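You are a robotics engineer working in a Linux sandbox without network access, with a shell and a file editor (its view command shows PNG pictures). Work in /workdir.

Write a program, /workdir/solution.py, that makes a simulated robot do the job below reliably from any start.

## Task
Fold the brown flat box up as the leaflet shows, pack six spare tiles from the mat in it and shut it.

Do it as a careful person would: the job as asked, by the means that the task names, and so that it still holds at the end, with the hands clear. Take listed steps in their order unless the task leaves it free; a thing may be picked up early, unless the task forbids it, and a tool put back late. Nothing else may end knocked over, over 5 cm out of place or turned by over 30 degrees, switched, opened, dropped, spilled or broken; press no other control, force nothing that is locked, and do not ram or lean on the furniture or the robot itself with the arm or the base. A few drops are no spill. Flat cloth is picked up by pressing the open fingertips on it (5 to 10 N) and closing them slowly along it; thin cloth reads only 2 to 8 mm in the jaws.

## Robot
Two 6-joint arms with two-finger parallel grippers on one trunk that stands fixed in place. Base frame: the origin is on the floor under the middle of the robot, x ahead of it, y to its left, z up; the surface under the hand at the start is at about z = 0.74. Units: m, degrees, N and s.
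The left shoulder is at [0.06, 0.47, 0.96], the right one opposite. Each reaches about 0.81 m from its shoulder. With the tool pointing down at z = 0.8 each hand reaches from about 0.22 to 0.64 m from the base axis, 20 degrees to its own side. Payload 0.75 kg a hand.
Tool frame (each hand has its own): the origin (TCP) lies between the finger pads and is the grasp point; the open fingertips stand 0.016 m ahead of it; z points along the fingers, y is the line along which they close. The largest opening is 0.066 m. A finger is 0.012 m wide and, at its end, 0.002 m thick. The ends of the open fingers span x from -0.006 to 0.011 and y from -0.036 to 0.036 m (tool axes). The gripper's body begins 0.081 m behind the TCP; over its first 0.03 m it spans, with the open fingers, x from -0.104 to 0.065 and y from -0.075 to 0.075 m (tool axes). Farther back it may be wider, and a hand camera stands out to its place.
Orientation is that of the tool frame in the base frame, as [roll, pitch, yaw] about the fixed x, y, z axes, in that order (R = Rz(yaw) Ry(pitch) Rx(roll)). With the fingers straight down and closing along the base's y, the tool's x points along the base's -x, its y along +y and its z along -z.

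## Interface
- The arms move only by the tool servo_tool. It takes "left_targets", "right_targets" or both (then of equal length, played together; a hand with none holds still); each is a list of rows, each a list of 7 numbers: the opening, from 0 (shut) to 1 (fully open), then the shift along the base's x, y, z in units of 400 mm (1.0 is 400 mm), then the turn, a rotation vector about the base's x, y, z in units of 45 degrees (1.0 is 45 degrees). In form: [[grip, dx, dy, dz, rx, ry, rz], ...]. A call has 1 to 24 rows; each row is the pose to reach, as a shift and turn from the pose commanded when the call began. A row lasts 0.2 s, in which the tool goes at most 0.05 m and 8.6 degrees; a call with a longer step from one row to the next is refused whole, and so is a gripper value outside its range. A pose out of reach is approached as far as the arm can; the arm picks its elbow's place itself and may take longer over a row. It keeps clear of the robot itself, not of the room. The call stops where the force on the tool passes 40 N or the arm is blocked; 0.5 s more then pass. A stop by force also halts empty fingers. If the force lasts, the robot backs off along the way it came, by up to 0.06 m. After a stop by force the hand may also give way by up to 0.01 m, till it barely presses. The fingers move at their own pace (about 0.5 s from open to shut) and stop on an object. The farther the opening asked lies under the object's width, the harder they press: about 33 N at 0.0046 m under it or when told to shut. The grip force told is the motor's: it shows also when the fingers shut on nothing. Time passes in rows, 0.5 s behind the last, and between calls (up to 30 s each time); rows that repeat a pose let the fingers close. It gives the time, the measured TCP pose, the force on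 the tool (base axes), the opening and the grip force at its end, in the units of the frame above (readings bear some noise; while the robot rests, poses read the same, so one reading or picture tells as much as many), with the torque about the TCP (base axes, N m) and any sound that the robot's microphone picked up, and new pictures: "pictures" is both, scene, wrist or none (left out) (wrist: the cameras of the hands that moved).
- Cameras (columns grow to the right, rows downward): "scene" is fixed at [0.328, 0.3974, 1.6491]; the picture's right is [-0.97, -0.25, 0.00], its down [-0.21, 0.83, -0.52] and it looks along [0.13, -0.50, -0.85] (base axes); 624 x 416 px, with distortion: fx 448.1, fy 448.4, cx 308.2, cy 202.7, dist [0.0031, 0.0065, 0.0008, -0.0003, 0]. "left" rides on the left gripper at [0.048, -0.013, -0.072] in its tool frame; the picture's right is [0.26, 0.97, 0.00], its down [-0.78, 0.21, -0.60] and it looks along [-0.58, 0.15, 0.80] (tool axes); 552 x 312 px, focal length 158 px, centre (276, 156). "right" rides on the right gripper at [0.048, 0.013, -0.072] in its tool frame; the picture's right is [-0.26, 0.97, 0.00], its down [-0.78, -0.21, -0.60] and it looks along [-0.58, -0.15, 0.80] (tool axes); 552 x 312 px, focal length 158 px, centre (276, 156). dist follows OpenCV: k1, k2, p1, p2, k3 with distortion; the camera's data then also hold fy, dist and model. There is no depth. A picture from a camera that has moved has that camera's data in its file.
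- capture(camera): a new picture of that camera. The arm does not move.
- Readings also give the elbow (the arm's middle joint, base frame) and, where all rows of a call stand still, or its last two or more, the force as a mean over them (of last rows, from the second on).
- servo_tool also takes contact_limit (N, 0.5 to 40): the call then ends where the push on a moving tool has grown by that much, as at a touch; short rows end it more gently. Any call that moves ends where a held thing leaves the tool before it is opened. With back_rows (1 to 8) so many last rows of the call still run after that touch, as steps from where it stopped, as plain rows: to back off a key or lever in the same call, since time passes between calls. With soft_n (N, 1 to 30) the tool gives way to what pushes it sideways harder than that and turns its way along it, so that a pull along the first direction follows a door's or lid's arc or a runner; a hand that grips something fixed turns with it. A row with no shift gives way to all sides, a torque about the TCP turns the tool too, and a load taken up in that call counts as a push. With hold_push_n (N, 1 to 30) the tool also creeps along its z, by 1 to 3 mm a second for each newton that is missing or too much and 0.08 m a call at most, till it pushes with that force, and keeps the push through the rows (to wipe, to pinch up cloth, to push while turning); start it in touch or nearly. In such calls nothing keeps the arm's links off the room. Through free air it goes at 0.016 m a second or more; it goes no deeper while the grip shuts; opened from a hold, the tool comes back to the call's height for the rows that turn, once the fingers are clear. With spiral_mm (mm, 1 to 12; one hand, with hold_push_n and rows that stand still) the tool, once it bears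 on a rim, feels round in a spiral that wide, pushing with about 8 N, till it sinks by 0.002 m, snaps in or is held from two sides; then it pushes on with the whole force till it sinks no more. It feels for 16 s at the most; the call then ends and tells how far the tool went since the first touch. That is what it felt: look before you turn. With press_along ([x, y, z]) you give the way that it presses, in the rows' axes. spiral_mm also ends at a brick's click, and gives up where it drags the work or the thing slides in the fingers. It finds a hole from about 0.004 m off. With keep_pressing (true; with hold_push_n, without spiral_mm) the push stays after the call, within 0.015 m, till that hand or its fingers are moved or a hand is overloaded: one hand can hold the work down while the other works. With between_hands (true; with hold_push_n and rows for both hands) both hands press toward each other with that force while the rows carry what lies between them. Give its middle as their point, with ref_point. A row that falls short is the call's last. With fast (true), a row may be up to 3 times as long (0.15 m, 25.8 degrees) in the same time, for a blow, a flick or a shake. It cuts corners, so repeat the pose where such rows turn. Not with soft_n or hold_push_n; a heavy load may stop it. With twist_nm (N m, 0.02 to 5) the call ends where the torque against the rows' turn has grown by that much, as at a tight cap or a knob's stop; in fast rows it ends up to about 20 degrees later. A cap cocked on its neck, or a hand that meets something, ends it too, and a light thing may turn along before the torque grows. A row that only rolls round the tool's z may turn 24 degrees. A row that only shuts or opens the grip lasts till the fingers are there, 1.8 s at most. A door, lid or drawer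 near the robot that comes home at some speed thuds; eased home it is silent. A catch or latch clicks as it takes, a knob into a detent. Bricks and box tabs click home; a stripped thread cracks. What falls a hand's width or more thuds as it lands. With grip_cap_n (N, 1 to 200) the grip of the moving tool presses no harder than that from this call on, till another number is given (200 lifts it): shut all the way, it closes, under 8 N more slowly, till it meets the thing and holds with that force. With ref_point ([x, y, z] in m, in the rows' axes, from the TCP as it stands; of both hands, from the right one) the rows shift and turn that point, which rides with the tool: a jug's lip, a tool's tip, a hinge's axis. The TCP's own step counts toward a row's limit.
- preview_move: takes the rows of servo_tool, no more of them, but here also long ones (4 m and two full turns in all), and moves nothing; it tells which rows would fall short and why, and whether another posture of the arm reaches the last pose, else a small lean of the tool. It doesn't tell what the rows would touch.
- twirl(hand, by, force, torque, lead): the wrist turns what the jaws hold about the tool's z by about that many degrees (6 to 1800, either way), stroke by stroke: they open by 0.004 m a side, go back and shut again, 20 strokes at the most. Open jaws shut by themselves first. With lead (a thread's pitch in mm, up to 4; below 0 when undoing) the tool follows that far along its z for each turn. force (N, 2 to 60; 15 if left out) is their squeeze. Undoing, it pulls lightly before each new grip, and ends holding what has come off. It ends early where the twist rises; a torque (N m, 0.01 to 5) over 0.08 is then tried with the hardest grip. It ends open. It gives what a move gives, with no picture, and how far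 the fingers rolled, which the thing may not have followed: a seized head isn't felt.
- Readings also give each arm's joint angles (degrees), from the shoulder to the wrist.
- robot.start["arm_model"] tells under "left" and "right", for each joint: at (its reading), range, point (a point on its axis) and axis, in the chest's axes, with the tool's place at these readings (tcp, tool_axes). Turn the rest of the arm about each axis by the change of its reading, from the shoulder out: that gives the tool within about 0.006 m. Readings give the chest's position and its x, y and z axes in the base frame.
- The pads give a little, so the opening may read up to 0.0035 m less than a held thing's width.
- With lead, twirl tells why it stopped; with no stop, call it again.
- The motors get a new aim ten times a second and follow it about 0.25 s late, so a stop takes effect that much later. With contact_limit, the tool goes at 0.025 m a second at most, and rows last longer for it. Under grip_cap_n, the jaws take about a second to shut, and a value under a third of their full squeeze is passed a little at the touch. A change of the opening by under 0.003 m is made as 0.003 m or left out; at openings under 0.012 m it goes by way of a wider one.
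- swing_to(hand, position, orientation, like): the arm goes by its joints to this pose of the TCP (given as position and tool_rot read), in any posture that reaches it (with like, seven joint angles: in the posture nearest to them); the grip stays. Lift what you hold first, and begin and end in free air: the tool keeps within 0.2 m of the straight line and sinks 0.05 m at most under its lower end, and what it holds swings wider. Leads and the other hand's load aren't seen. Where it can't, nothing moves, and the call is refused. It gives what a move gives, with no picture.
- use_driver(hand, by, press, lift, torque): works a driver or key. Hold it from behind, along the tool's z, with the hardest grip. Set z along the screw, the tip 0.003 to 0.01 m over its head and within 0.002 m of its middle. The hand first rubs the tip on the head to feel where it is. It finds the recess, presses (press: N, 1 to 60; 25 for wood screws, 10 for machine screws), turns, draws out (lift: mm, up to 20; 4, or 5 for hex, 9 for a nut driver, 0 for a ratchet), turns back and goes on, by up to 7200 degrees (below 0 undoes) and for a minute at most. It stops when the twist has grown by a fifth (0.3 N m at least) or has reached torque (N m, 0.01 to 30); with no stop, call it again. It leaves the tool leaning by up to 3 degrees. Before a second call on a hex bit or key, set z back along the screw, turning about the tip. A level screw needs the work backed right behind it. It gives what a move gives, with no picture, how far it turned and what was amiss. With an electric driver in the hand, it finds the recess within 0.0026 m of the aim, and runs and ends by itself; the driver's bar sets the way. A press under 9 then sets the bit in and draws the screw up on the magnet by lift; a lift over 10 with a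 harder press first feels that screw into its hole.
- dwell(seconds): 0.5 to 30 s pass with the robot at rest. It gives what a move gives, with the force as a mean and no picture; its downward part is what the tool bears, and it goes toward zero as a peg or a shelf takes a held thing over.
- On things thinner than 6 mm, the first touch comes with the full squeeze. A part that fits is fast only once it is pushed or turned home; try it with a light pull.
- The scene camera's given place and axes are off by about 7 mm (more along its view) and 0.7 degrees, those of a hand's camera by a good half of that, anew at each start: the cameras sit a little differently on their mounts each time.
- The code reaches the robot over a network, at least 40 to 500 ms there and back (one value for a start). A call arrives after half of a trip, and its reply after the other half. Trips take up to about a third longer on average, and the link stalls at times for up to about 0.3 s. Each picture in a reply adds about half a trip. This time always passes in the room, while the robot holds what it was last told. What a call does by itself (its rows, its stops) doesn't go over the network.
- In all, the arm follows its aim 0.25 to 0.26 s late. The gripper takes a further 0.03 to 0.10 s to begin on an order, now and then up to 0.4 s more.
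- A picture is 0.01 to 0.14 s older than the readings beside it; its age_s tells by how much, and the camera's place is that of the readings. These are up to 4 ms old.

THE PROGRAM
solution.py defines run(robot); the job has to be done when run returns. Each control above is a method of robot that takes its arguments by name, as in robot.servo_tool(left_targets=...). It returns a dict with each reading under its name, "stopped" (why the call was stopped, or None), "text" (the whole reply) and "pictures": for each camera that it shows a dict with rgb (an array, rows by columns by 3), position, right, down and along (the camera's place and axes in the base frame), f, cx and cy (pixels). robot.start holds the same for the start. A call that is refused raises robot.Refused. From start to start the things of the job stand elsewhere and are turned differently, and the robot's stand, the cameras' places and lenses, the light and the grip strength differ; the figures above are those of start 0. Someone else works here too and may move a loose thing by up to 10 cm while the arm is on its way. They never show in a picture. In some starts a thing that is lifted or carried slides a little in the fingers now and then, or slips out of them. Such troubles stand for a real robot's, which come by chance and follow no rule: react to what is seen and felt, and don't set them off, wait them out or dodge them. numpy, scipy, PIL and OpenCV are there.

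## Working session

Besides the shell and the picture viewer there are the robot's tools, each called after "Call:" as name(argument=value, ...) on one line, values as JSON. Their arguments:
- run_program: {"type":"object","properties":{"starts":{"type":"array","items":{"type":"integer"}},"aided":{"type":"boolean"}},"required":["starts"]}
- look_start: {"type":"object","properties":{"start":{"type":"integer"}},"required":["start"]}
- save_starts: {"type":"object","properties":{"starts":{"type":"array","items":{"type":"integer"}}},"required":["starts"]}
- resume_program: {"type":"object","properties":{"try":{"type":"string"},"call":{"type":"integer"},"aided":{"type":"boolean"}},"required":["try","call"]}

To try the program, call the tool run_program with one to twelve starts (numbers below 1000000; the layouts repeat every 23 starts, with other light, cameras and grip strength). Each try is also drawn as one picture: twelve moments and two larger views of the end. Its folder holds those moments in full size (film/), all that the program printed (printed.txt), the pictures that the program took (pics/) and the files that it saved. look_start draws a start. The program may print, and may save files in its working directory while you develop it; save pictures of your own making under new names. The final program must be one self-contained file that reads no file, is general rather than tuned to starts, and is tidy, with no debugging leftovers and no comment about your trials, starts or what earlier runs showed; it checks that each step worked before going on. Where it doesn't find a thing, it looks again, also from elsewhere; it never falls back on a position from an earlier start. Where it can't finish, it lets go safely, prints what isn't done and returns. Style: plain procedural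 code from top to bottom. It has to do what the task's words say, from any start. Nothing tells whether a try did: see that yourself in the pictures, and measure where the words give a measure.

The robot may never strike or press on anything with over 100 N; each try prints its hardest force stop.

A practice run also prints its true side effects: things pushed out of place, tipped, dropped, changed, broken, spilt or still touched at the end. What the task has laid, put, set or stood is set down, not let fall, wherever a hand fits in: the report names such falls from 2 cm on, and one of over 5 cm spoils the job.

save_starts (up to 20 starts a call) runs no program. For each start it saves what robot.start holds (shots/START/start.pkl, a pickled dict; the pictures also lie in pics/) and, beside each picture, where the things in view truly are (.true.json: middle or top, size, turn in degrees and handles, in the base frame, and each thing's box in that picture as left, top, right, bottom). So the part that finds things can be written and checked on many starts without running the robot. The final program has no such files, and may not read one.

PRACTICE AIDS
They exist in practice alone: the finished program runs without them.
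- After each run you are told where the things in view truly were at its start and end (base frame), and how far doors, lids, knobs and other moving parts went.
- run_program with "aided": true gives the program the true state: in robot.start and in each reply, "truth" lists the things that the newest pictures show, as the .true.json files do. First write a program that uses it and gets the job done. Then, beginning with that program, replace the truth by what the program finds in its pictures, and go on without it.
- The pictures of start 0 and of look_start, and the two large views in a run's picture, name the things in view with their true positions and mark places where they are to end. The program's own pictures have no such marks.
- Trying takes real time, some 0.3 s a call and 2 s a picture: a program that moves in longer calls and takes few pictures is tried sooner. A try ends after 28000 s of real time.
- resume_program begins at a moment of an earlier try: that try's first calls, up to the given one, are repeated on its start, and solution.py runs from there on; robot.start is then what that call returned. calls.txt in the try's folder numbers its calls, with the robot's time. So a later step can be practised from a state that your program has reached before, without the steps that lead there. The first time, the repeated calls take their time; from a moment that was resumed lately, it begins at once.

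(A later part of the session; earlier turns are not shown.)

```bash
cd /workdir && ls && wc -l src/*.py && cat exp.py && cat src/b_rig.py
```

```text
__pycache__
b1.py
b2.py
b3.py
bench.py
c_job_old.py
d5.pkl
dbg.py
exp.py
exp_main.py
exp_ratchet.py
fits.py
geo0.py
kin.py
lib0.py
mk.sh
model0.py
off.py
pics
runs
scan.py
scan2.py
scan3.py
scan4.py
scan5.py
scan6.py
set1.pkl
sheet.py
shots
solution.py
src
src_bak_071
start0
t1.py
t10.py
t11.py
t12.py
t13.py
t2.py
t3.py
t4.py
t5.py
t6.py
t7.py
t8.py
t9.py
tools.py
v
vis.py
  257 src/a_vis.py
  545 src/b_rig.py
  460 src/c_job.py
  139 src/d_tiles.py
  106 src/dev.py
  159 src/e_lid.py
   84 src/f_run.py
 1750 total
RESUME=('072_start31',26)
def experiment(rig):
    arm=rig.arms['right']
    for name,length,cap,press in (('sideR',43.5,8,18),('rim',47.8,8,18),('wingR',33.1,8,18),('tuck',34.2,8,18),('sideL',43.5,8,18)):
      try:
        if name=='tuck': move_box(rig,(390,-200,212))
        stance=easiest(rig,'right',[(f,k) for k in (0,20,-20) for f in CAMERA_SIDE],lambda s: lever_path(hinge_frame(rig,name),s))
        pose=lambda inset,z,axis=90: hinge_frame(rig,name)@across(-inset,z,axis,stance[0],FULL_GAP)
        inset=min(20,58-length); level=level_axis(inset+length); span=inset+length
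        travel(rig,'right',pose(inset,60,level),FULL_GAP); inspect(rig,'right',5,3)
        place(rig,'right',pose(inset,20,level)); inspect(rig,'right',1,.5); place(rig,'right',pose(inset,7,level))
        tool=SimpleNamespace(hinge=hinge_frame(rig,name),stance=stance,inset=inset,push=np.array([0,0,-10.]),press=press)
        H=np.linalg.inv(tool.hinge)
        def st():
            T=H@true_pose(rig,'right'); i=apply(H,fingertip(rig,'right',stance[0])); a=truth(rig)[1]
            f=arm.force@tool.hinge[:3,:3]
            return '[%.0f%s g%.0f/%.0f ax%.0f F%.0f,%.0f]'%(a.get(name,-99),'+%.0f'%a.get('inner',-99) if name=='rim' else '',arm.gap,rig.reply['right_grasp_force'],np.degrees(np.arctan2(-T[2,2],-T[0,2])),f[0],f[2])
        out=''
        lever(rig,tool,[(level,66,66)],grip_cap_n=cap); lever(rig,tool,[(level,span+4,span+2)])
        lever(rig,tool,[(level,span,span-4),(level,span,span-10)]); out+=st()
        for k in range(1,20):
            axis=min(134,level+4*k); g=arm.gap
            lever(rig,tool,[(axis,g,g-6)]); out+=st()
            if arm.gap<3 or (axis==134 and g-arm.gap<1): break
        print(name,out)
        leave_edge(rig,tool,axis); go(rig,'right',pose(inset,55)); believe(rig,name,10,10); measure(rig,'right',name,range(0,100,11))
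      except Unfinished as e:
        print(name,out,e); go(rig,'right',moved(true_pose(rig,'right'),[0,0,40]),FULL_GAP)


# ---------------------------------------------------------------- arms
import re
from types import SimpleNamespace

HANDS = ('left', 'right')
JOINTS = [0, 1, 3, 4, 5, 6]
FULL_GAP = 66.0
TABLE = 740.0
TIP = np.array([2.8, 0, 16.0])
DOWN = np.diag([-1.0, 1, -1])
# How far the tool trails its command: per joint by friction, by the hand's weight and by chance, then a fixed offset.
TRAIL = {'left': [0.18, 1.35, 0.55, 0.17, 0.22, 0.17, 0, -0.2, -0.1, -0.7, 0, 0] + [0] * 6 + [0, 0, -5, -0.4, 0.9, 0],
         'right': [0.2, 1.05, 0.5, 0.2, 0.25, 0.3, 0, -0.3, -0.1, -0.65, 0, 0] + [0] * 6 + [0, 0, -11, 1.3, 0.9, 0]}
TRAIL_SPREAD = np.array([0.04, 0.15, 0.08, 0.05, 0.05, 0.06, 0, 0.2, 0.2, 0.2, 0.4, 0] + [0.08, 0.2, 0.25, 0.2, 0.2, 0.2] + [1.5, 1.5, 4, 0.3, 0.3, 0.3])
CHANCE = np.arange(12, 18)
PLATFORM = (180.0, 840.0)
HULL = np.array([(x * w, y * h, z) for x in (-1, 1) for y in (-1, 1) for w, h, z in ((5, 36, 16), (22, 56, -25), (22, 62, -70), (35, 75, -100), (40, 40, -190))]
                + [(-104, y, z) for y in (-25, 25) for z in (-85, -125)])
STIFFNESS = np.array([200, 220, 250, 40, 80, 12.0])


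class Unfinished(Exception):
    pass


def rotvec(R):
    return np.degrees(Rotation.from_matrix(R).as_rotvec())


def unit(v):
    v = np.asarray(v, float)
    return v / np.linalg.norm(v)


def difference(A, B):
    """Shift and turn that take pose B to pose A."""
    return np.r_[A[:3, 3] - B[:3, 3], rotvec(A[:3, :3] @ B[:3, :3].T)]


def moved(T, step):
    step = np.r_[step, 0, 0, 0]
    return frame(T[:3, 3] + step[:3], turn(step[3:6]) @ T[:3, :3])


def forward(arm, q):
    """The tool's pose, the Jacobian (per radian) and the joints' places."""
    R, t, points, axes = np.eye(3), np.zeros(3), [], []
    for point, axis, spin in zip(arm.points, arm.axes, turn(arm.axes * (q - arm.at)[:, None])):
        points.append(R @ point + t)
        axes.append(R @ axis)
        t, R = t + R @ (point - spin @ point), R @ spin
    T = frame(t, R) @ arm.tool
    points, axes = np.array(points), np.array(axes)
    return T, np.vstack([np.cross(axes, T[:3, 3] - points).T, axes.T]), points


def inverse(arm, T, q, rounds=25):
    """Joint angles near q for this pose, and by how many mm they miss it."""
    weight = np.array([1, 1, 1, 200, 200, 200.0])
    for _ in range(rounds):
        now, J, _ = forward(arm, q)
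        miss = difference(T, now) * [1, 1, 1, *np.radians(weight[3:])]
        if np.abs(miss).max() < 0.01:
            break
        J = J * weight[:, None]
        step = np.linalg.solve(J.T @ J + 10 * np.eye(6), J.T @ miss)
        q = np.clip(q + np.degrees(step * min(1, 0.5 / np.abs(step).max())), *arm.limits.T)
    return q, np.linalg.norm(miss)


def posture(arm, T):
    """Elbow-up joint angles for this pose, and by how many mm they miss it."""
    reach = T[:3, 3] - 190 * T[:3, 2] - arm.points[1]
    swing = np.degrees(np.arctan2(-np.sign(arm.points[1][1]) * reach[1], reach[0]))
    best = None
    for roll in (0, 120, -120):
        q, miss = inverse(arm, T, np.array([swing, 35, 90, 0, 55, roll]), 40)
        miss += max(0, abs(q[3]) - 120)
        if best is None or miss < best[1]:
            best = q, miss
        if miss < 0.1:
            break
    return best


def read_pose(reply, hand):
    return frame(np.array(reply[hand + '_position']) / MM, Rotation.from_euler('xyz', reply[hand + '_tool_rot'], degrees=True).as_matrix())


def take_reply(rig, reply):
    rig.reply = reply
    rig.clicks += str(reply.get('heard')).count('click')
    for hand, arm in rig.arms.items():
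        arm.read = read_pose(reply, hand)
        q = inverse(arm, arm.read, np.array(reply[hand + '_joint angles'])[JOINTS], 3)[0]
        change = q - getattr(arm, 'q', q)
        arm.q, arm.change, arm.gap = q, change, reply[hand + '_finger_gap'] / MM
        arm.force = np.array(reply[hand + '_force'])
        kept = np.exp(-np.linalg.norm(change * [1, 1, 1, 1, 1, 0.5]) / 25)
        drift(rig.state, rig.cov, SLOT[hand, 'play'], kept, PLAY)
        drift(arm.trail, arm.trail_cov, CHANCE, kept, TRAIL_SPREAD[CHANCE])


def true_joints(rig, hand, state=None):
    state = rig.state if state is None else state
    return rig.arms[hand].q + state[SLOT[hand, 'joints']] + state[SLOT[hand, 'play']]


def true_pose(rig, hand, state=None):
    return forward(rig.arms[hand], true_joints(rig, hand, state))[0]


# ---------------------------------------------------------------- what is known about the box and the robot's errors
FOLDS = NAMES[1:]
PLAY = np.array([0.12, 0.15, 0.15, 0.3, 0.35, 0.3])
SLOT = {'box': np.arange(6), 'folds': 6 + np.arange(len(FOLDS))}
for _key in [(_h, _k) for _h in HANDS for _k in ('joints', 'play', 'mount')] + [('scene', 'mount')]:
    SLOT[_key] = max(_v.max() for _v in SLOT.values()) + 1 + np.arange(6)
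SLOT.update({_n: 6 + _i for _i, _n in enumerate(FOLDS)})


def drift(state, cov, slot, kept, spread):
    state[slot] *= kept
    cov[slot] *= kept
    cov[:, slot] *= kept
    cov[slot, slot] += (1 - kept ** 2) * np.square(spread)


def believe(rig, name, value, spread):
    drift(rig.state, rig.cov, SLOT[name], 0.0, spread)
    rig.state[SLOT[name]] = value


def doubt(rig, name, spread):
    rig.cov[SLOT[name], SLOT[name]] += np.square(spread)


def box_pose(rig, state=None):
    b = (rig.state if state is None else state)[SLOT['box']]
    return frame(b[:3], turn([b[3], b[4], 0]) @ turn([0, 0, b[5]]))


def fold_angles(rig):
    return dict(zip(FOLDS, rig.state[SLOT['folds']]))


def set_up(robot):
    start = robot.start
    size = SLOT['scene', 'mount'][-1] + 1
    rig = SimpleNamespace(robot=robot, arms={}, state=np.zeros(size), cov=np.zeros((size, size)), mounts={}, carrying=False, clicks=0, packed=[])
    chest = frame(np.array(start['chest position']) / MM, Rotation.from_matrix(np.array(start['chest axes']).T).as_matrix())
    for hand in HANDS:
        model = start['arm_model'][hand]
        axes = np.array(model['axis'])[JOINTS] @ chest[:3, :3].T
        rig.arms[hand] = SimpleNamespace(
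            at=np.array(model['at'])[JOINTS], limits=np.array(model['range'])[JOINTS],
            points=apply(chest, np.array(model['point'])[JOINTS] / MM), axes=axes / np.linalg.norm(axes, axis=1)[:, None],
            tool=chest @ frame(np.array(model['tcp']) / MM, Rotation.from_matrix(np.array(model['tool_axes']).T).as_matrix()),
            command=read_pose(start, hand), grip=min(FULL_GAP, start[hand + '_finger_gap'] / MM), lag=np.zeros(6), view=None,
            trail=np.array(TRAIL[hand], float), trail_cov=np.diag(TRAIL_SPREAD ** 2))
        believe(rig, (hand, 'joints'), 0, [0.6, 0.6, 0.6, 2, 2, 2.5])
        believe(rig, (hand, 'play'), 0, PLAY)
        believe(rig, (hand, 'mount'), 0, [3.5, 3.5, 3.5, 0.3, 0.3, 0.3])
        rig.mounts[hand] = np.linalg.inv(read_pose(start, hand)) @ camera_frame(start['pictures'][hand])
    rig.mounts['scene'] = camera_frame(start['pictures']['scene'])
    believe(rig, ('scene', 'mount'), 0, [7, 7, 12, 0.6, 0.6, 0.6])
    believe(rig, 'folds', 0, 0.01)
    believe(rig, 'box', [*WORK[:2], TABLE, 0, 0, 0], 0.01)
    take_reply(rig, start)
    for arm in rig.arms.values():
        arm.aim = arm.q
    return rig


def camera_pose(rig, camera, state=None):
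    state = rig.state if state is None else state
    mount = moved(rig.mounts[camera], state[SLOT[camera, 'mount']])
    return mount if camera == 'scene' else true_pose(rig, camera, state) @ mount


def update(rig, H, x, spread):
    """Take in that H @ state has turned out to be off by x, with this remaining covariance."""
    before = H @ rig.cov @ H.T + 1e-9 * np.eye(len(H))
    gain = np.linalg.solve(before, H @ rig.cov).T
    rig.state += gain @ x
    rig.cov -= gain @ (before - spread) @ gain.T
    rig.cov = (rig.cov + rig.cov.T) / 2


def finger_outline(gap):
    """Points on the outline of the fingers' ends as a hand camera sees them, and the outline's way there."""
    back = np.linspace(2, 26, 9)[:, None]
    edges = [([7.54, gap / 2 + 2.66, 16.2] + back * [0.21, 0.4, -1], [0.21, 0.4, -1]),
             ([-1.91, gap / 2, 16.2] + back * [-0.35, 0.09, -1], [0.35, -0.09, 1]),
             (np.linspace([0, gap / 2, 16.2], [5.5, gap / 2, 16.2], 4), [1, 0, 0])]
    points = np.vstack([p for p, _ in edges])
    ways = np.vstack([np.tile(w, (len(p), 1)) for p, w in edges])
    return np.vstack([points, points * [1, -1, 1]]), np.vstack([ways, ways * [-1, 1, -1]])


def sample(image, pixels):
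    grid = pixels.astype(np.float32).reshape(len(pixels), -1, 2)
    return cv2.remap(image, grid, None, cv2.INTER_LINEAR).reshape(pixels.shape[:-1] + image.shape[2:])


def see_fingers(rig, hand, picture):
    """Finds how the hand camera sits, from the outline of the open fingers."""
    slot = SLOT[hand, 'mount']
    points, ways = finger_outline(rig.arms[hand].gap)
    pixels = lambda x, p=points: project(picture, apply(np.linalg.inv(moved(rig.mounts[hand], rig.state[slot] + x)), p))
    along = pixels(0, points + ways) - pixels(0)
    inward = along[:, ::-1] * [-1, 1] / np.linalg.norm(along, axis=1)[:, None]
    grey = cv2.GaussianBlur(picture['rgb'].astype(np.float32).mean(2), (0, 0), 0.7)
    soft = cv2.GaussianBlur(np.log(grey + 10), (0, 0), 1.3)
    shifts = np.stack(np.meshgrid(np.arange(-25, 26), np.arange(-25, 26)), -1).reshape(-1, 1, 2)
    guesses = [pixels(np.r_[rig.mounts[hand][:3, 2] * d, 0, 0, 0]) + shifts for d in range(-12, 13, 3)]
    values = [np.minimum(sample(soft, g - 2 * inward) - sample(soft, g + 2 * inward), 0.7).mean(1) for g in guesses]
    level, shift = np.unravel_index(np.argmax(values), np.shape(values))
    if values[level][shift] < 0.3:
        return False
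    guess, x = guesses[level][shift], np.zeros(6)
    prior = np.linalg.inv(rig.cov[np.ix_(slot, slot)])
    offsets = np.arange(-5, 5.1, 0.25)
    for first in (True, False, False):
        slope = -np.gradient(sample(grey, guess[:, None] + inward[:, None] * offsets[:, None]), axis=1)
        peak = np.maximum(slope - 0.5 * slope.max(1, keepdims=True), 0)
        edge = guess + inward * ((peak * offsets).sum(1) / (peak.sum(1) + 1e-9))[:, None]
        clear = slope.max(1) > 3
        for k in range(6):
            miss = ((edge - pixels(x)) * inward).sum(1)
            J = np.array([((pixels(x + 0.01 * e) - pixels(x)) * inward).sum(1) / 0.01 for e in np.eye(6)]).T
            weight = clear / 0.4 ** 2 / (1 if first and k == 0 else 1 + (miss / 0.5) ** 2)
            spread = np.linalg.inv(prior + (J.T * weight) @ J)
            x = x + spread @ ((J.T * weight) @ miss - prior @ x)
        guess = pixels(x)
    if (clear & (np.abs(miss) < 0.6)).mean() < 0.7:
        return False
    update(rig, np.eye(len(rig.state))[slot], x, spread)
    return True


def see_box(rig, camera, picture, least=0.5):
    """Fits the box's pose and fold angles to a picture. Returns how much of the picture that explains, or None if it does not suit."""
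    seen_from = lambda state: np.linalg.inv(box_pose(rig, state)) @ camera_pose(rig, camera, state)
    eye = seen_from(rig.state)
    loose = [name for name in FOLDS if rig.cov[SLOT[name], SLOT[name]] > 0.05]
    H = np.zeros((6 + len(loose), len(rig.state)))
    own = [SLOT[camera, part] for part in (('mount',) if camera == 'scene' else ('joints', 'play', 'mount'))]
    for k in np.concatenate([SLOT['box']] + own):
        H[:6, k] = difference(seen_from(rig.state + 0.01 * np.eye(len(rig.state))[k]), eye) / 0.01
    for row, name in enumerate(loose):
        H[6 + row, SLOT[name]] = 1
    angles = fold_angles(rig)

    def model(x):
        return np.linalg.inv(moved(eye, x[:6])), {**angles, **{name: angles[name] + d for name, d in zip(loose, x[6:])}}

    if 'prepared' not in picture:
        picture['prepared'] = prepare(picture)
    fit = fit_lines(picture, picture['prepared'], model, H @ rig.cov @ H.T + 1e-6 * np.eye(len(H)))
    rig.fit = fit and (fit['used'], fit['quality'])  #dev
    if fit is None or fit['used'] < 12 or fit['quality'] < least:
        return None
    update(rig, H, fit['x'], fit['spread'])
    return fit['used'] * (fit['quality'] - 0.3)


def best_of(rig, guesses, pictures):
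    """Tries each guess, a dict of what to believe, on the pictures and keeps the one that explains most. False if none suits."""
    before, best = (rig.state, rig.cov), (0, rig.state, rig.cov)
    for guess in guesses:
        rig.state, rig.cov = before[0].copy(), before[1].copy()
        for name, (value, spread) in guess.items():
            believe(rig, name, value, spread)
        merit = sum(see_box(rig, camera, picture) or 0 for camera, picture in pictures.items())
        best = max(best, (merit, rig.state, rig.cov), key=lambda trial: trial[0])
        DEBUG.append((merit, rig.state, rig.fit))  #dev
    _, rig.state, rig.cov = best
    return best[0] > 0

def from_above(rig, camera, picture, image, xs, ys, height):
    """The image laid on a level grid: rows go along x, columns along y."""
    X, Y = np.meshgrid(xs, ys, indexing='ij')
    local = apply(np.linalg.inv(camera_pose(rig, camera)), np.dstack([X, Y, np.full(X.shape, TABLE + height)]))
    pixels = np.where(local[..., 2:] > 20, np.clip(project(picture, local), -9, 9999), -9)
    return cv2.remap(image, pixels.astype(np.float32), None, cv2.INTER_LINEAR)


def detail(values, valid, fine, coarse):
    blur = lambda sigma: cv2.GaussianBlur(values * valid, (0, 0), sigma) / (cv2.GaussianBlur(valid, (0, 0), sigma) + 1e-6)
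    return (blur(fine) - blur(coarse)) * valid


def likely_spots(rig, camera, picture, middle, reach, yaws, step=2.5, count=3):
    """Where the box may be, as (x, y, yaw): its shape and lines are matched to the picture laid on the table."""
    half = int(340 / step)
    xs, ys = (c + step * np.arange(-int(reach / step) - half, int(reach / step) + half + 1) for c in middle)
    top = from_above(rig, camera, picture, prepare(picture), xs, ys, THICK)
    valid = (top[..., 3] > 0.99).astype(np.float32)
    warm = np.clip(detail(top[..., 0] - top[..., 2], valid, 1, 7) / 0.05, -1, 1)
    dark = np.clip(-detail(top[..., :3].mean(2), valid, 0.8, 2.5) / 0.025, -1, 1)
    eye, scores = camera_pose(rig, camera)[:3, 3] - [*middle, TABLE + THICK], []
    for yaw in yaws:
        shape, lines = np.zeros((2, 2 * half + 1, 2 * half + 1), np.float32)
        for name, T in panel_frames(fold_angles(rig)).items():
            corners = apply(frame(axes=turn([0, 0, yaw])) @ T, np.pad(PANELS[name][3], ((0, 0), (0, 1))))
            shadow = eye[:2] + (corners - eye)[:, :2] * eye[2] / (eye[2] - corners[:, 2:])
            outline = np.rint(shadow[:, ::-1] / step + half).astype(np.int32)
            cv2.fillPoly(shape, [outline], 1)
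            cv2.polylines(lines, [outline], True, 1)
        everywhere = np.ones_like(shape)
        scores.append(cv2.matchTemplate(warm, detail(shape, everywhere, 1, 7), cv2.TM_CCORR)
                      + 3 * cv2.matchTemplate(dark, detail(lines, everywhere, 1.2, 3.5), cv2.TM_CCORR))
    scores, spots = np.array(scores), []
    for _ in range(count):
        k, i, j = np.unravel_index(scores.argmax(), scores.shape)
        spots.append((xs[i + half], ys[j + half], yaws[k]))
        scores[np.abs((yaws - yaws[k] + 180) % 360 - 180) < 8, max(0, i - 6):i + 7, max(0, j - 6):j + 7] = -np.inf
    return spots


def look(rig, camera):
    return rig.robot.capture(camera=camera)['pictures'][camera]


# ---------------------------------------------------------------- motion
def send(rig, rows, **options):
    """Plays rows of (commanded pose, opening in mm) for one or both hands."""
    count, first = len(next(iter(rows.values()))), 0
    while first < count:
        targets = {}
        for hand, steps in rows.items():
            arm, part = rig.arms[hand], steps[first:first + 22]
            targets[hand + '_targets'] = [[float(np.clip(gap / FULL_GAP, 0, 1)), *(difference(T, arm.command) / [400, 400, 400, 45, 45, 45]).tolist()]
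                                          for T, gap in part]
            arm.command, arm.grip = part[-1]
        reply = rig.robot.servo_tool(**targets, **options)
        take_reply(rig, reply)
        if reply['stopped'] and 'left the tool' in reply['stopped'] and not rig.carrying:
            rows = {hand: rows.get(hand, [(arm.command, arm.grip)] * count) for hand, arm in rig.arms.items()}
            first += max(1, int(re.search(r'row (\d+)', reply['stopped']).group(1)) - 1) if first < count - 1 else 0
            for arm in rig.arms.values():
                arm.command = arm.read
        elif reply['stopped'] or 'out of reach' in reply['text']:
            for hand, arm in rig.arms.items():
                if hand in rows or reply['stopped']:
                    arm.command, arm.aim = arm.read, arm.q
                    drift(arm.trail, arm.trail_cov, np.arange(18, 24), 0.0, [8, 8, 8, 1.5, 1.5, 1.5])
            raise Unfinished('a move was cut short: %s' % (reply['stopped'] or 'out of reach'))
        else:
            first += 22


def trail_terms(arm, q):
    T, J, points = forward(arm, q)
    weight = (np.cross(apply(T, (0, 0, -110)) - points, (0, 0, -0.01)) * J[3:].T).sum(1)
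    J[:3] = np.radians(J[:3])
    offset = np.eye(6)
    offset[3:, 3:] = T[:3, :3]
    return T, np.hstack([J * arm.lag, J * weight, J, offset])


def bent(T, J, force, at):
    """How far the command has to lie beyond the tool for it to push with this force at this point of it."""
    torque = np.degrees(J[:3]).T @ force + J[3:].T @ np.cross(T[:3, :3] @ at, force)
    return J @ np.degrees(torque * MM / STIFFNESS)


def learn_trail(arm):
    """After a move through free air: learns from how far the tool came to rest off its command."""
    T, H = trail_terms(arm, arm.q)
    J = H[:, CHANCE]
    noise = 0.05 + np.where(arm.change * arm.lag > 0.1, 0, 0.25 * arm.trail[:6])
    gain = np.linalg.solve(H @ arm.trail_cov @ H.T + (J * noise ** 2) @ J.T + 0.01 * np.eye(6), H @ arm.trail_cov).T
    arm.trail = arm.trail + gain @ (difference(arm.command, T) - H @ arm.trail)
    arm.trail_cov = arm.trail_cov - gain @ H @ arm.trail_cov + np.diag(np.isin(np.arange(24), CHANCE) * 0.04 ** 2)
    arm.aim = arm.q


def play(rig, paths, rest=0, push={}, **options):
    """Plays rows of (motor angles to reach, opening), commanding ahead by each joint's friction and sag."""
    rows = {}
    for hand, path in paths.items():
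        arm = rig.arms[hand]
        rows[hand] = []
        for q, gap in path:
            arm.lag = np.clip(arm.lag + (q - arm.aim) / 0.08, -1, 1)
            arm.aim = q
            T, H = trail_terms(arm, q)
            ahead = H @ arm.trail
            if hand in push:
                force, at = push[hand]
                give = bent(T, H[:, CHANCE], unit(force), at)
                parts = unit(force) @ H[:3, CHANCE] * arm.trail[:6]
                ahead += give * (np.linalg.norm(force) + (np.abs(parts).sum() - parts @ arm.lag) / (give[:3] @ unit(force)))
            rows[hand].append((moved(T, ahead), gap))
    count = len(rows[hand])
    fine = {hand: [] for hand in rows}
    for k in range(count):
        last = {hand: fine[hand][-1] if k else (rig.arms[hand].command, rig.arms[hand].grip) for hand in rows}
        steps = {hand: difference(rows[hand][k][0], last[hand][0]) for hand in rows}
        parts = int(max(np.ceil(max(np.linalg.norm(d[:3]) / (7 if push else 45), np.linalg.norm(d[3:]) / 8, 1)) for d in steps.values()))
        for hand in rows:
            fine[hand] += [(moved(last[hand][0], steps[hand] * (j + 1) / parts), rows[hand][k][1]) for j in range(parts)]
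    send(rig, {hand: steps + steps[-1:] * rest for hand, steps in fine.items()}, **options)


def joint_error(rig, hand):
    return true_joints(rig, hand) - rig.arms[hand].q


def aimed_pose(rig, hand):
    return forward(rig.arms[hand], rig.arms[hand].aim + joint_error(rig, hand))[0]


def glide(rig, keys, pace=(15, 5), **options):
    """Moves the hands on straight lines through keys: for each hand a list of (true pose, opening or None)."""
    now = {hand: (aimed_pose(rig, hand), rig.arms[hand].grip, rig.arms[hand].aim + joint_error(rig, hand)) for hand in keys}
    paths = {hand: [] for hand in keys}
    for k in range(len(next(iter(keys.values())))):
        steps = {hand: difference(keys[hand][k][0], now[hand][0]) for hand in keys}
        count = int(max(np.ceil(max(np.linalg.norm(d[:3]) / pace[0], np.linalg.norm(d[3:]) / pace[1], 1)) for d in steps.values()))
        for hand in keys:
            (T, gap, q), (goal, new_gap) = now[hand], keys[hand][k]
            new_gap = gap if new_gap is None else new_gap
            for j in range(1, count + 1):
                q, miss = inverse(rig.arms[hand], moved(T, steps[hand] * j / count), q)
                if miss > 8:
                    raise Unfinished('the %s hand cannot reach the work' % hand)
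                paths[hand].append((q - joint_error(rig, hand), gap + (new_gap - gap) * j / count))
            now[hand] = goal, new_gap, q
    play(rig, paths, **options)


def go(rig, hand, T, gap=None, **options):
    glide(rig, {hand: [(T, gap)]}, **options)


def settle(rig, hand, T, within=1.2, rounds=2):
    """In free air: corrects the command till the tool is truly at this pose."""
    arm = rig.arms[hand]
    for _ in range(rounds):
        learn_trail(arm)
        miss = difference(T, true_pose(rig, hand))
        if np.linalg.norm(miss[:3]) < within and np.linalg.norm(miss[3:]) < 0.6 * within:
            break
        go(rig, hand, T)


def strain(arm, poses, q=None):
    """How ill a path suits the arm: 0 is easy, 1 is barely possible."""
    q, miss = posture(arm, poses[0]) if q is None else inverse(arm, poses[0], q)
    worst = miss
    for A, B in zip(poses[:1] + poses, poses):
        step = difference(B, A)
        count = int(max(np.linalg.norm(step[:3]) / 40, np.linalg.norm(step[3:]) / 10)) + 1
        for k in range(1, count + 1):
            if worst > 3:
                return worst
            T = moved(A, step * k / count)
            new, miss = inverse(arm, T, q)
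            hull = apply(T, HULL)
            miss = max(miss, 1 + np.minimum(PLATFORM[0] - hull[:, 0], PLATFORM[1] - hull[:, 2]).max() / 15)
            room = np.minimum(new - arm.limits[:, 0], arm.limits[:, 1] - new)
            whirl = np.abs(new - q)[3:].max() / max(np.linalg.norm(step[3:]) / count, np.linalg.norm(step[:3]) / count / 4, 1)
            worst, q = max(worst, miss, (6 / (room + 0.1)).max(), whirl / 5), new
    return worst


# ---------------------------------------------------------------- ways through free air
FINGER = np.array([2, 12, 24, 38, 54, 72.0])
BODY = np.array([(0, y, -100, 28) for y in (-52, -25, 0, 25, 52)] + [(-45, 0, -105, 28), (-78, 0, -105, 28), (48, 0, -85, 22), (0, 0, -145, 42), (0, 0, -190, 42)])
DETOURS = ((0, 0), (0, 45), (45, 0), (45, 55), (0, 110), (80, 120), (40, 190))
LEAFLET_X = 640.0
ROOM = 22.0


def arm_balls(arm, q, gap):
    """Balls that cover the hand and the forearm: rows of x, y, z and radius."""
    T, _, points = forward(arm, q)
    fingers = [np.c_[2.8 - 0.07 * FINGER, side * (gap / 2 + 0.5 + 0.23 * np.minimum(FINGER, 45)), 16 - FINGER, 4.5 + 0.28 * FINGER] for side in (-1, 1)]
    hand = np.vstack(fingers + [BODY])
    forearm = np.linspace(apply(T, [0, 0, -190]), points[2], 5)[1:]
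    return np.vstack([np.c_[apply(T, hand[:, :3]), hand[:, 3]], np.c_[forearm, [45] * 4]])


def crowding(rig, hand, path, gap):
    """How much a path of joint angles comes too near the box, the table and what stands on it, the platform or the other arm."""
    if not len(path):
        return 0.0
    balls = np.array([arm_balls(rig.arms[hand], q, gap) for q in path])
    p, other = balls[..., :3], HANDS[hand == 'left']
    apart = [p[..., 2] - TABLE - 22, np.maximum(p[..., 0] - PLATFORM[0] + 20, p[..., 2] - PLATFORM[1] + 10), np.maximum(LEAFLET_X + ROOM - p[..., 0], p[..., 2] - 1100)]
    for ball in arm_balls(rig.arms[other], true_joints(rig, other), rig.arms[other].gap):
        apart.append(np.linalg.norm(p - ball[:3], axis=-1) - ball[3])
    for name, T in panel_frames(fold_angles(rig)).items():
        local, corners = apply(np.linalg.inv(box_pose(rig) @ T), p), np.array(PANELS[name][3], float)
        ways = np.roll(corners, -1, 0) - corners
        outward = ways[:, ::-1] * (1, -1) / np.linalg.norm(ways, axis=1)[:, None]
        beside = (local[..., :2] @ outward.T - (corners * outward).sum(1)).max(-1)
        apart.append(np.hypot(np.maximum(beside, 0), local[..., 2]))
    return float((np.maximum(0, ROOM - (np.min(apart, 0) - balls[..., 3]).min(1)) ** 2).sum())


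def by_joints(a, b):
    return np.linspace(a, b, int(np.ceil(np.abs((b - a) / [4, 4, 4, 6, 6, 7]).max())) + 1)[1:]


def detours(rig, hand, q, gap):
    """Straight ways out from a posture, back along the tool and up: each as (cost, joint angles on the way)."""
    arm = rig.arms[hand]
    T, ways = forward(arm, q)[0], []
    for back, rise in DETOURS:
        path, miss, corners = [q], 0, np.cumsum([[0, 0, 0], -back * T[:3, 2], [0, 0, rise]], 0)
        for a, b in zip(corners, corners[1:]):
            for shift in np.linspace(a, b, int(np.ceil(np.linalg.norm(b - a) / 18)) + 1)[1:]:
                new, off = inverse(arm, moved(T, shift), path[-1])
                miss = max(miss, off, np.abs(new - path[-1]).max() / 5)
                path.append(new)
        if miss < 4:
            ways.append((len(path) + 0.2 * crowding(rig, hand, path[1:], gap), path))
    return ways


def travel(rig, hand, T, gap=None):
    """Goes to a pose by the shortest way that keeps clear of things."""
    arm, error = rig.arms[hand], joint_error(rig, hand)
    gap = arm.grip if gap is None else gap
    if np.abs(difference(T, aimed_pose(rig, hand))).max() < 6:
        return go(rig, hand, T, gap) if gap != arm.grip else None
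    goal, miss = posture(arm, T)
    if miss > 8:
        raise Unfinished('the %s hand cannot reach the work' % hand)
    ins = detours(rig, hand, goal, gap)
    plans = [(a + b + len(by_joints(out[-1], into[-1])), out, into) for a, out in detours(rig, hand, arm.aim + error, arm.gap) for b, into in ins]
    best = (np.inf,)
    for cost, out, into in sorted(plans, key=lambda plan: plan[0]):
        if cost < best[0]:
            middle = by_joints(out[-1], into[-1])
            cost += 0.2 * crowding(rig, hand, middle[:-1], gap)
            best = min(best, (cost, [(q, arm.grip) for q in out[1:]] + [(q, gap) for q in (*middle, *into[-2::-1], goal)]), key=lambda plan: plan[0])
    play(rig, {hand: [(q - error, opening) for q, opening in best[1]]})
    settle(rig, hand, T)
```

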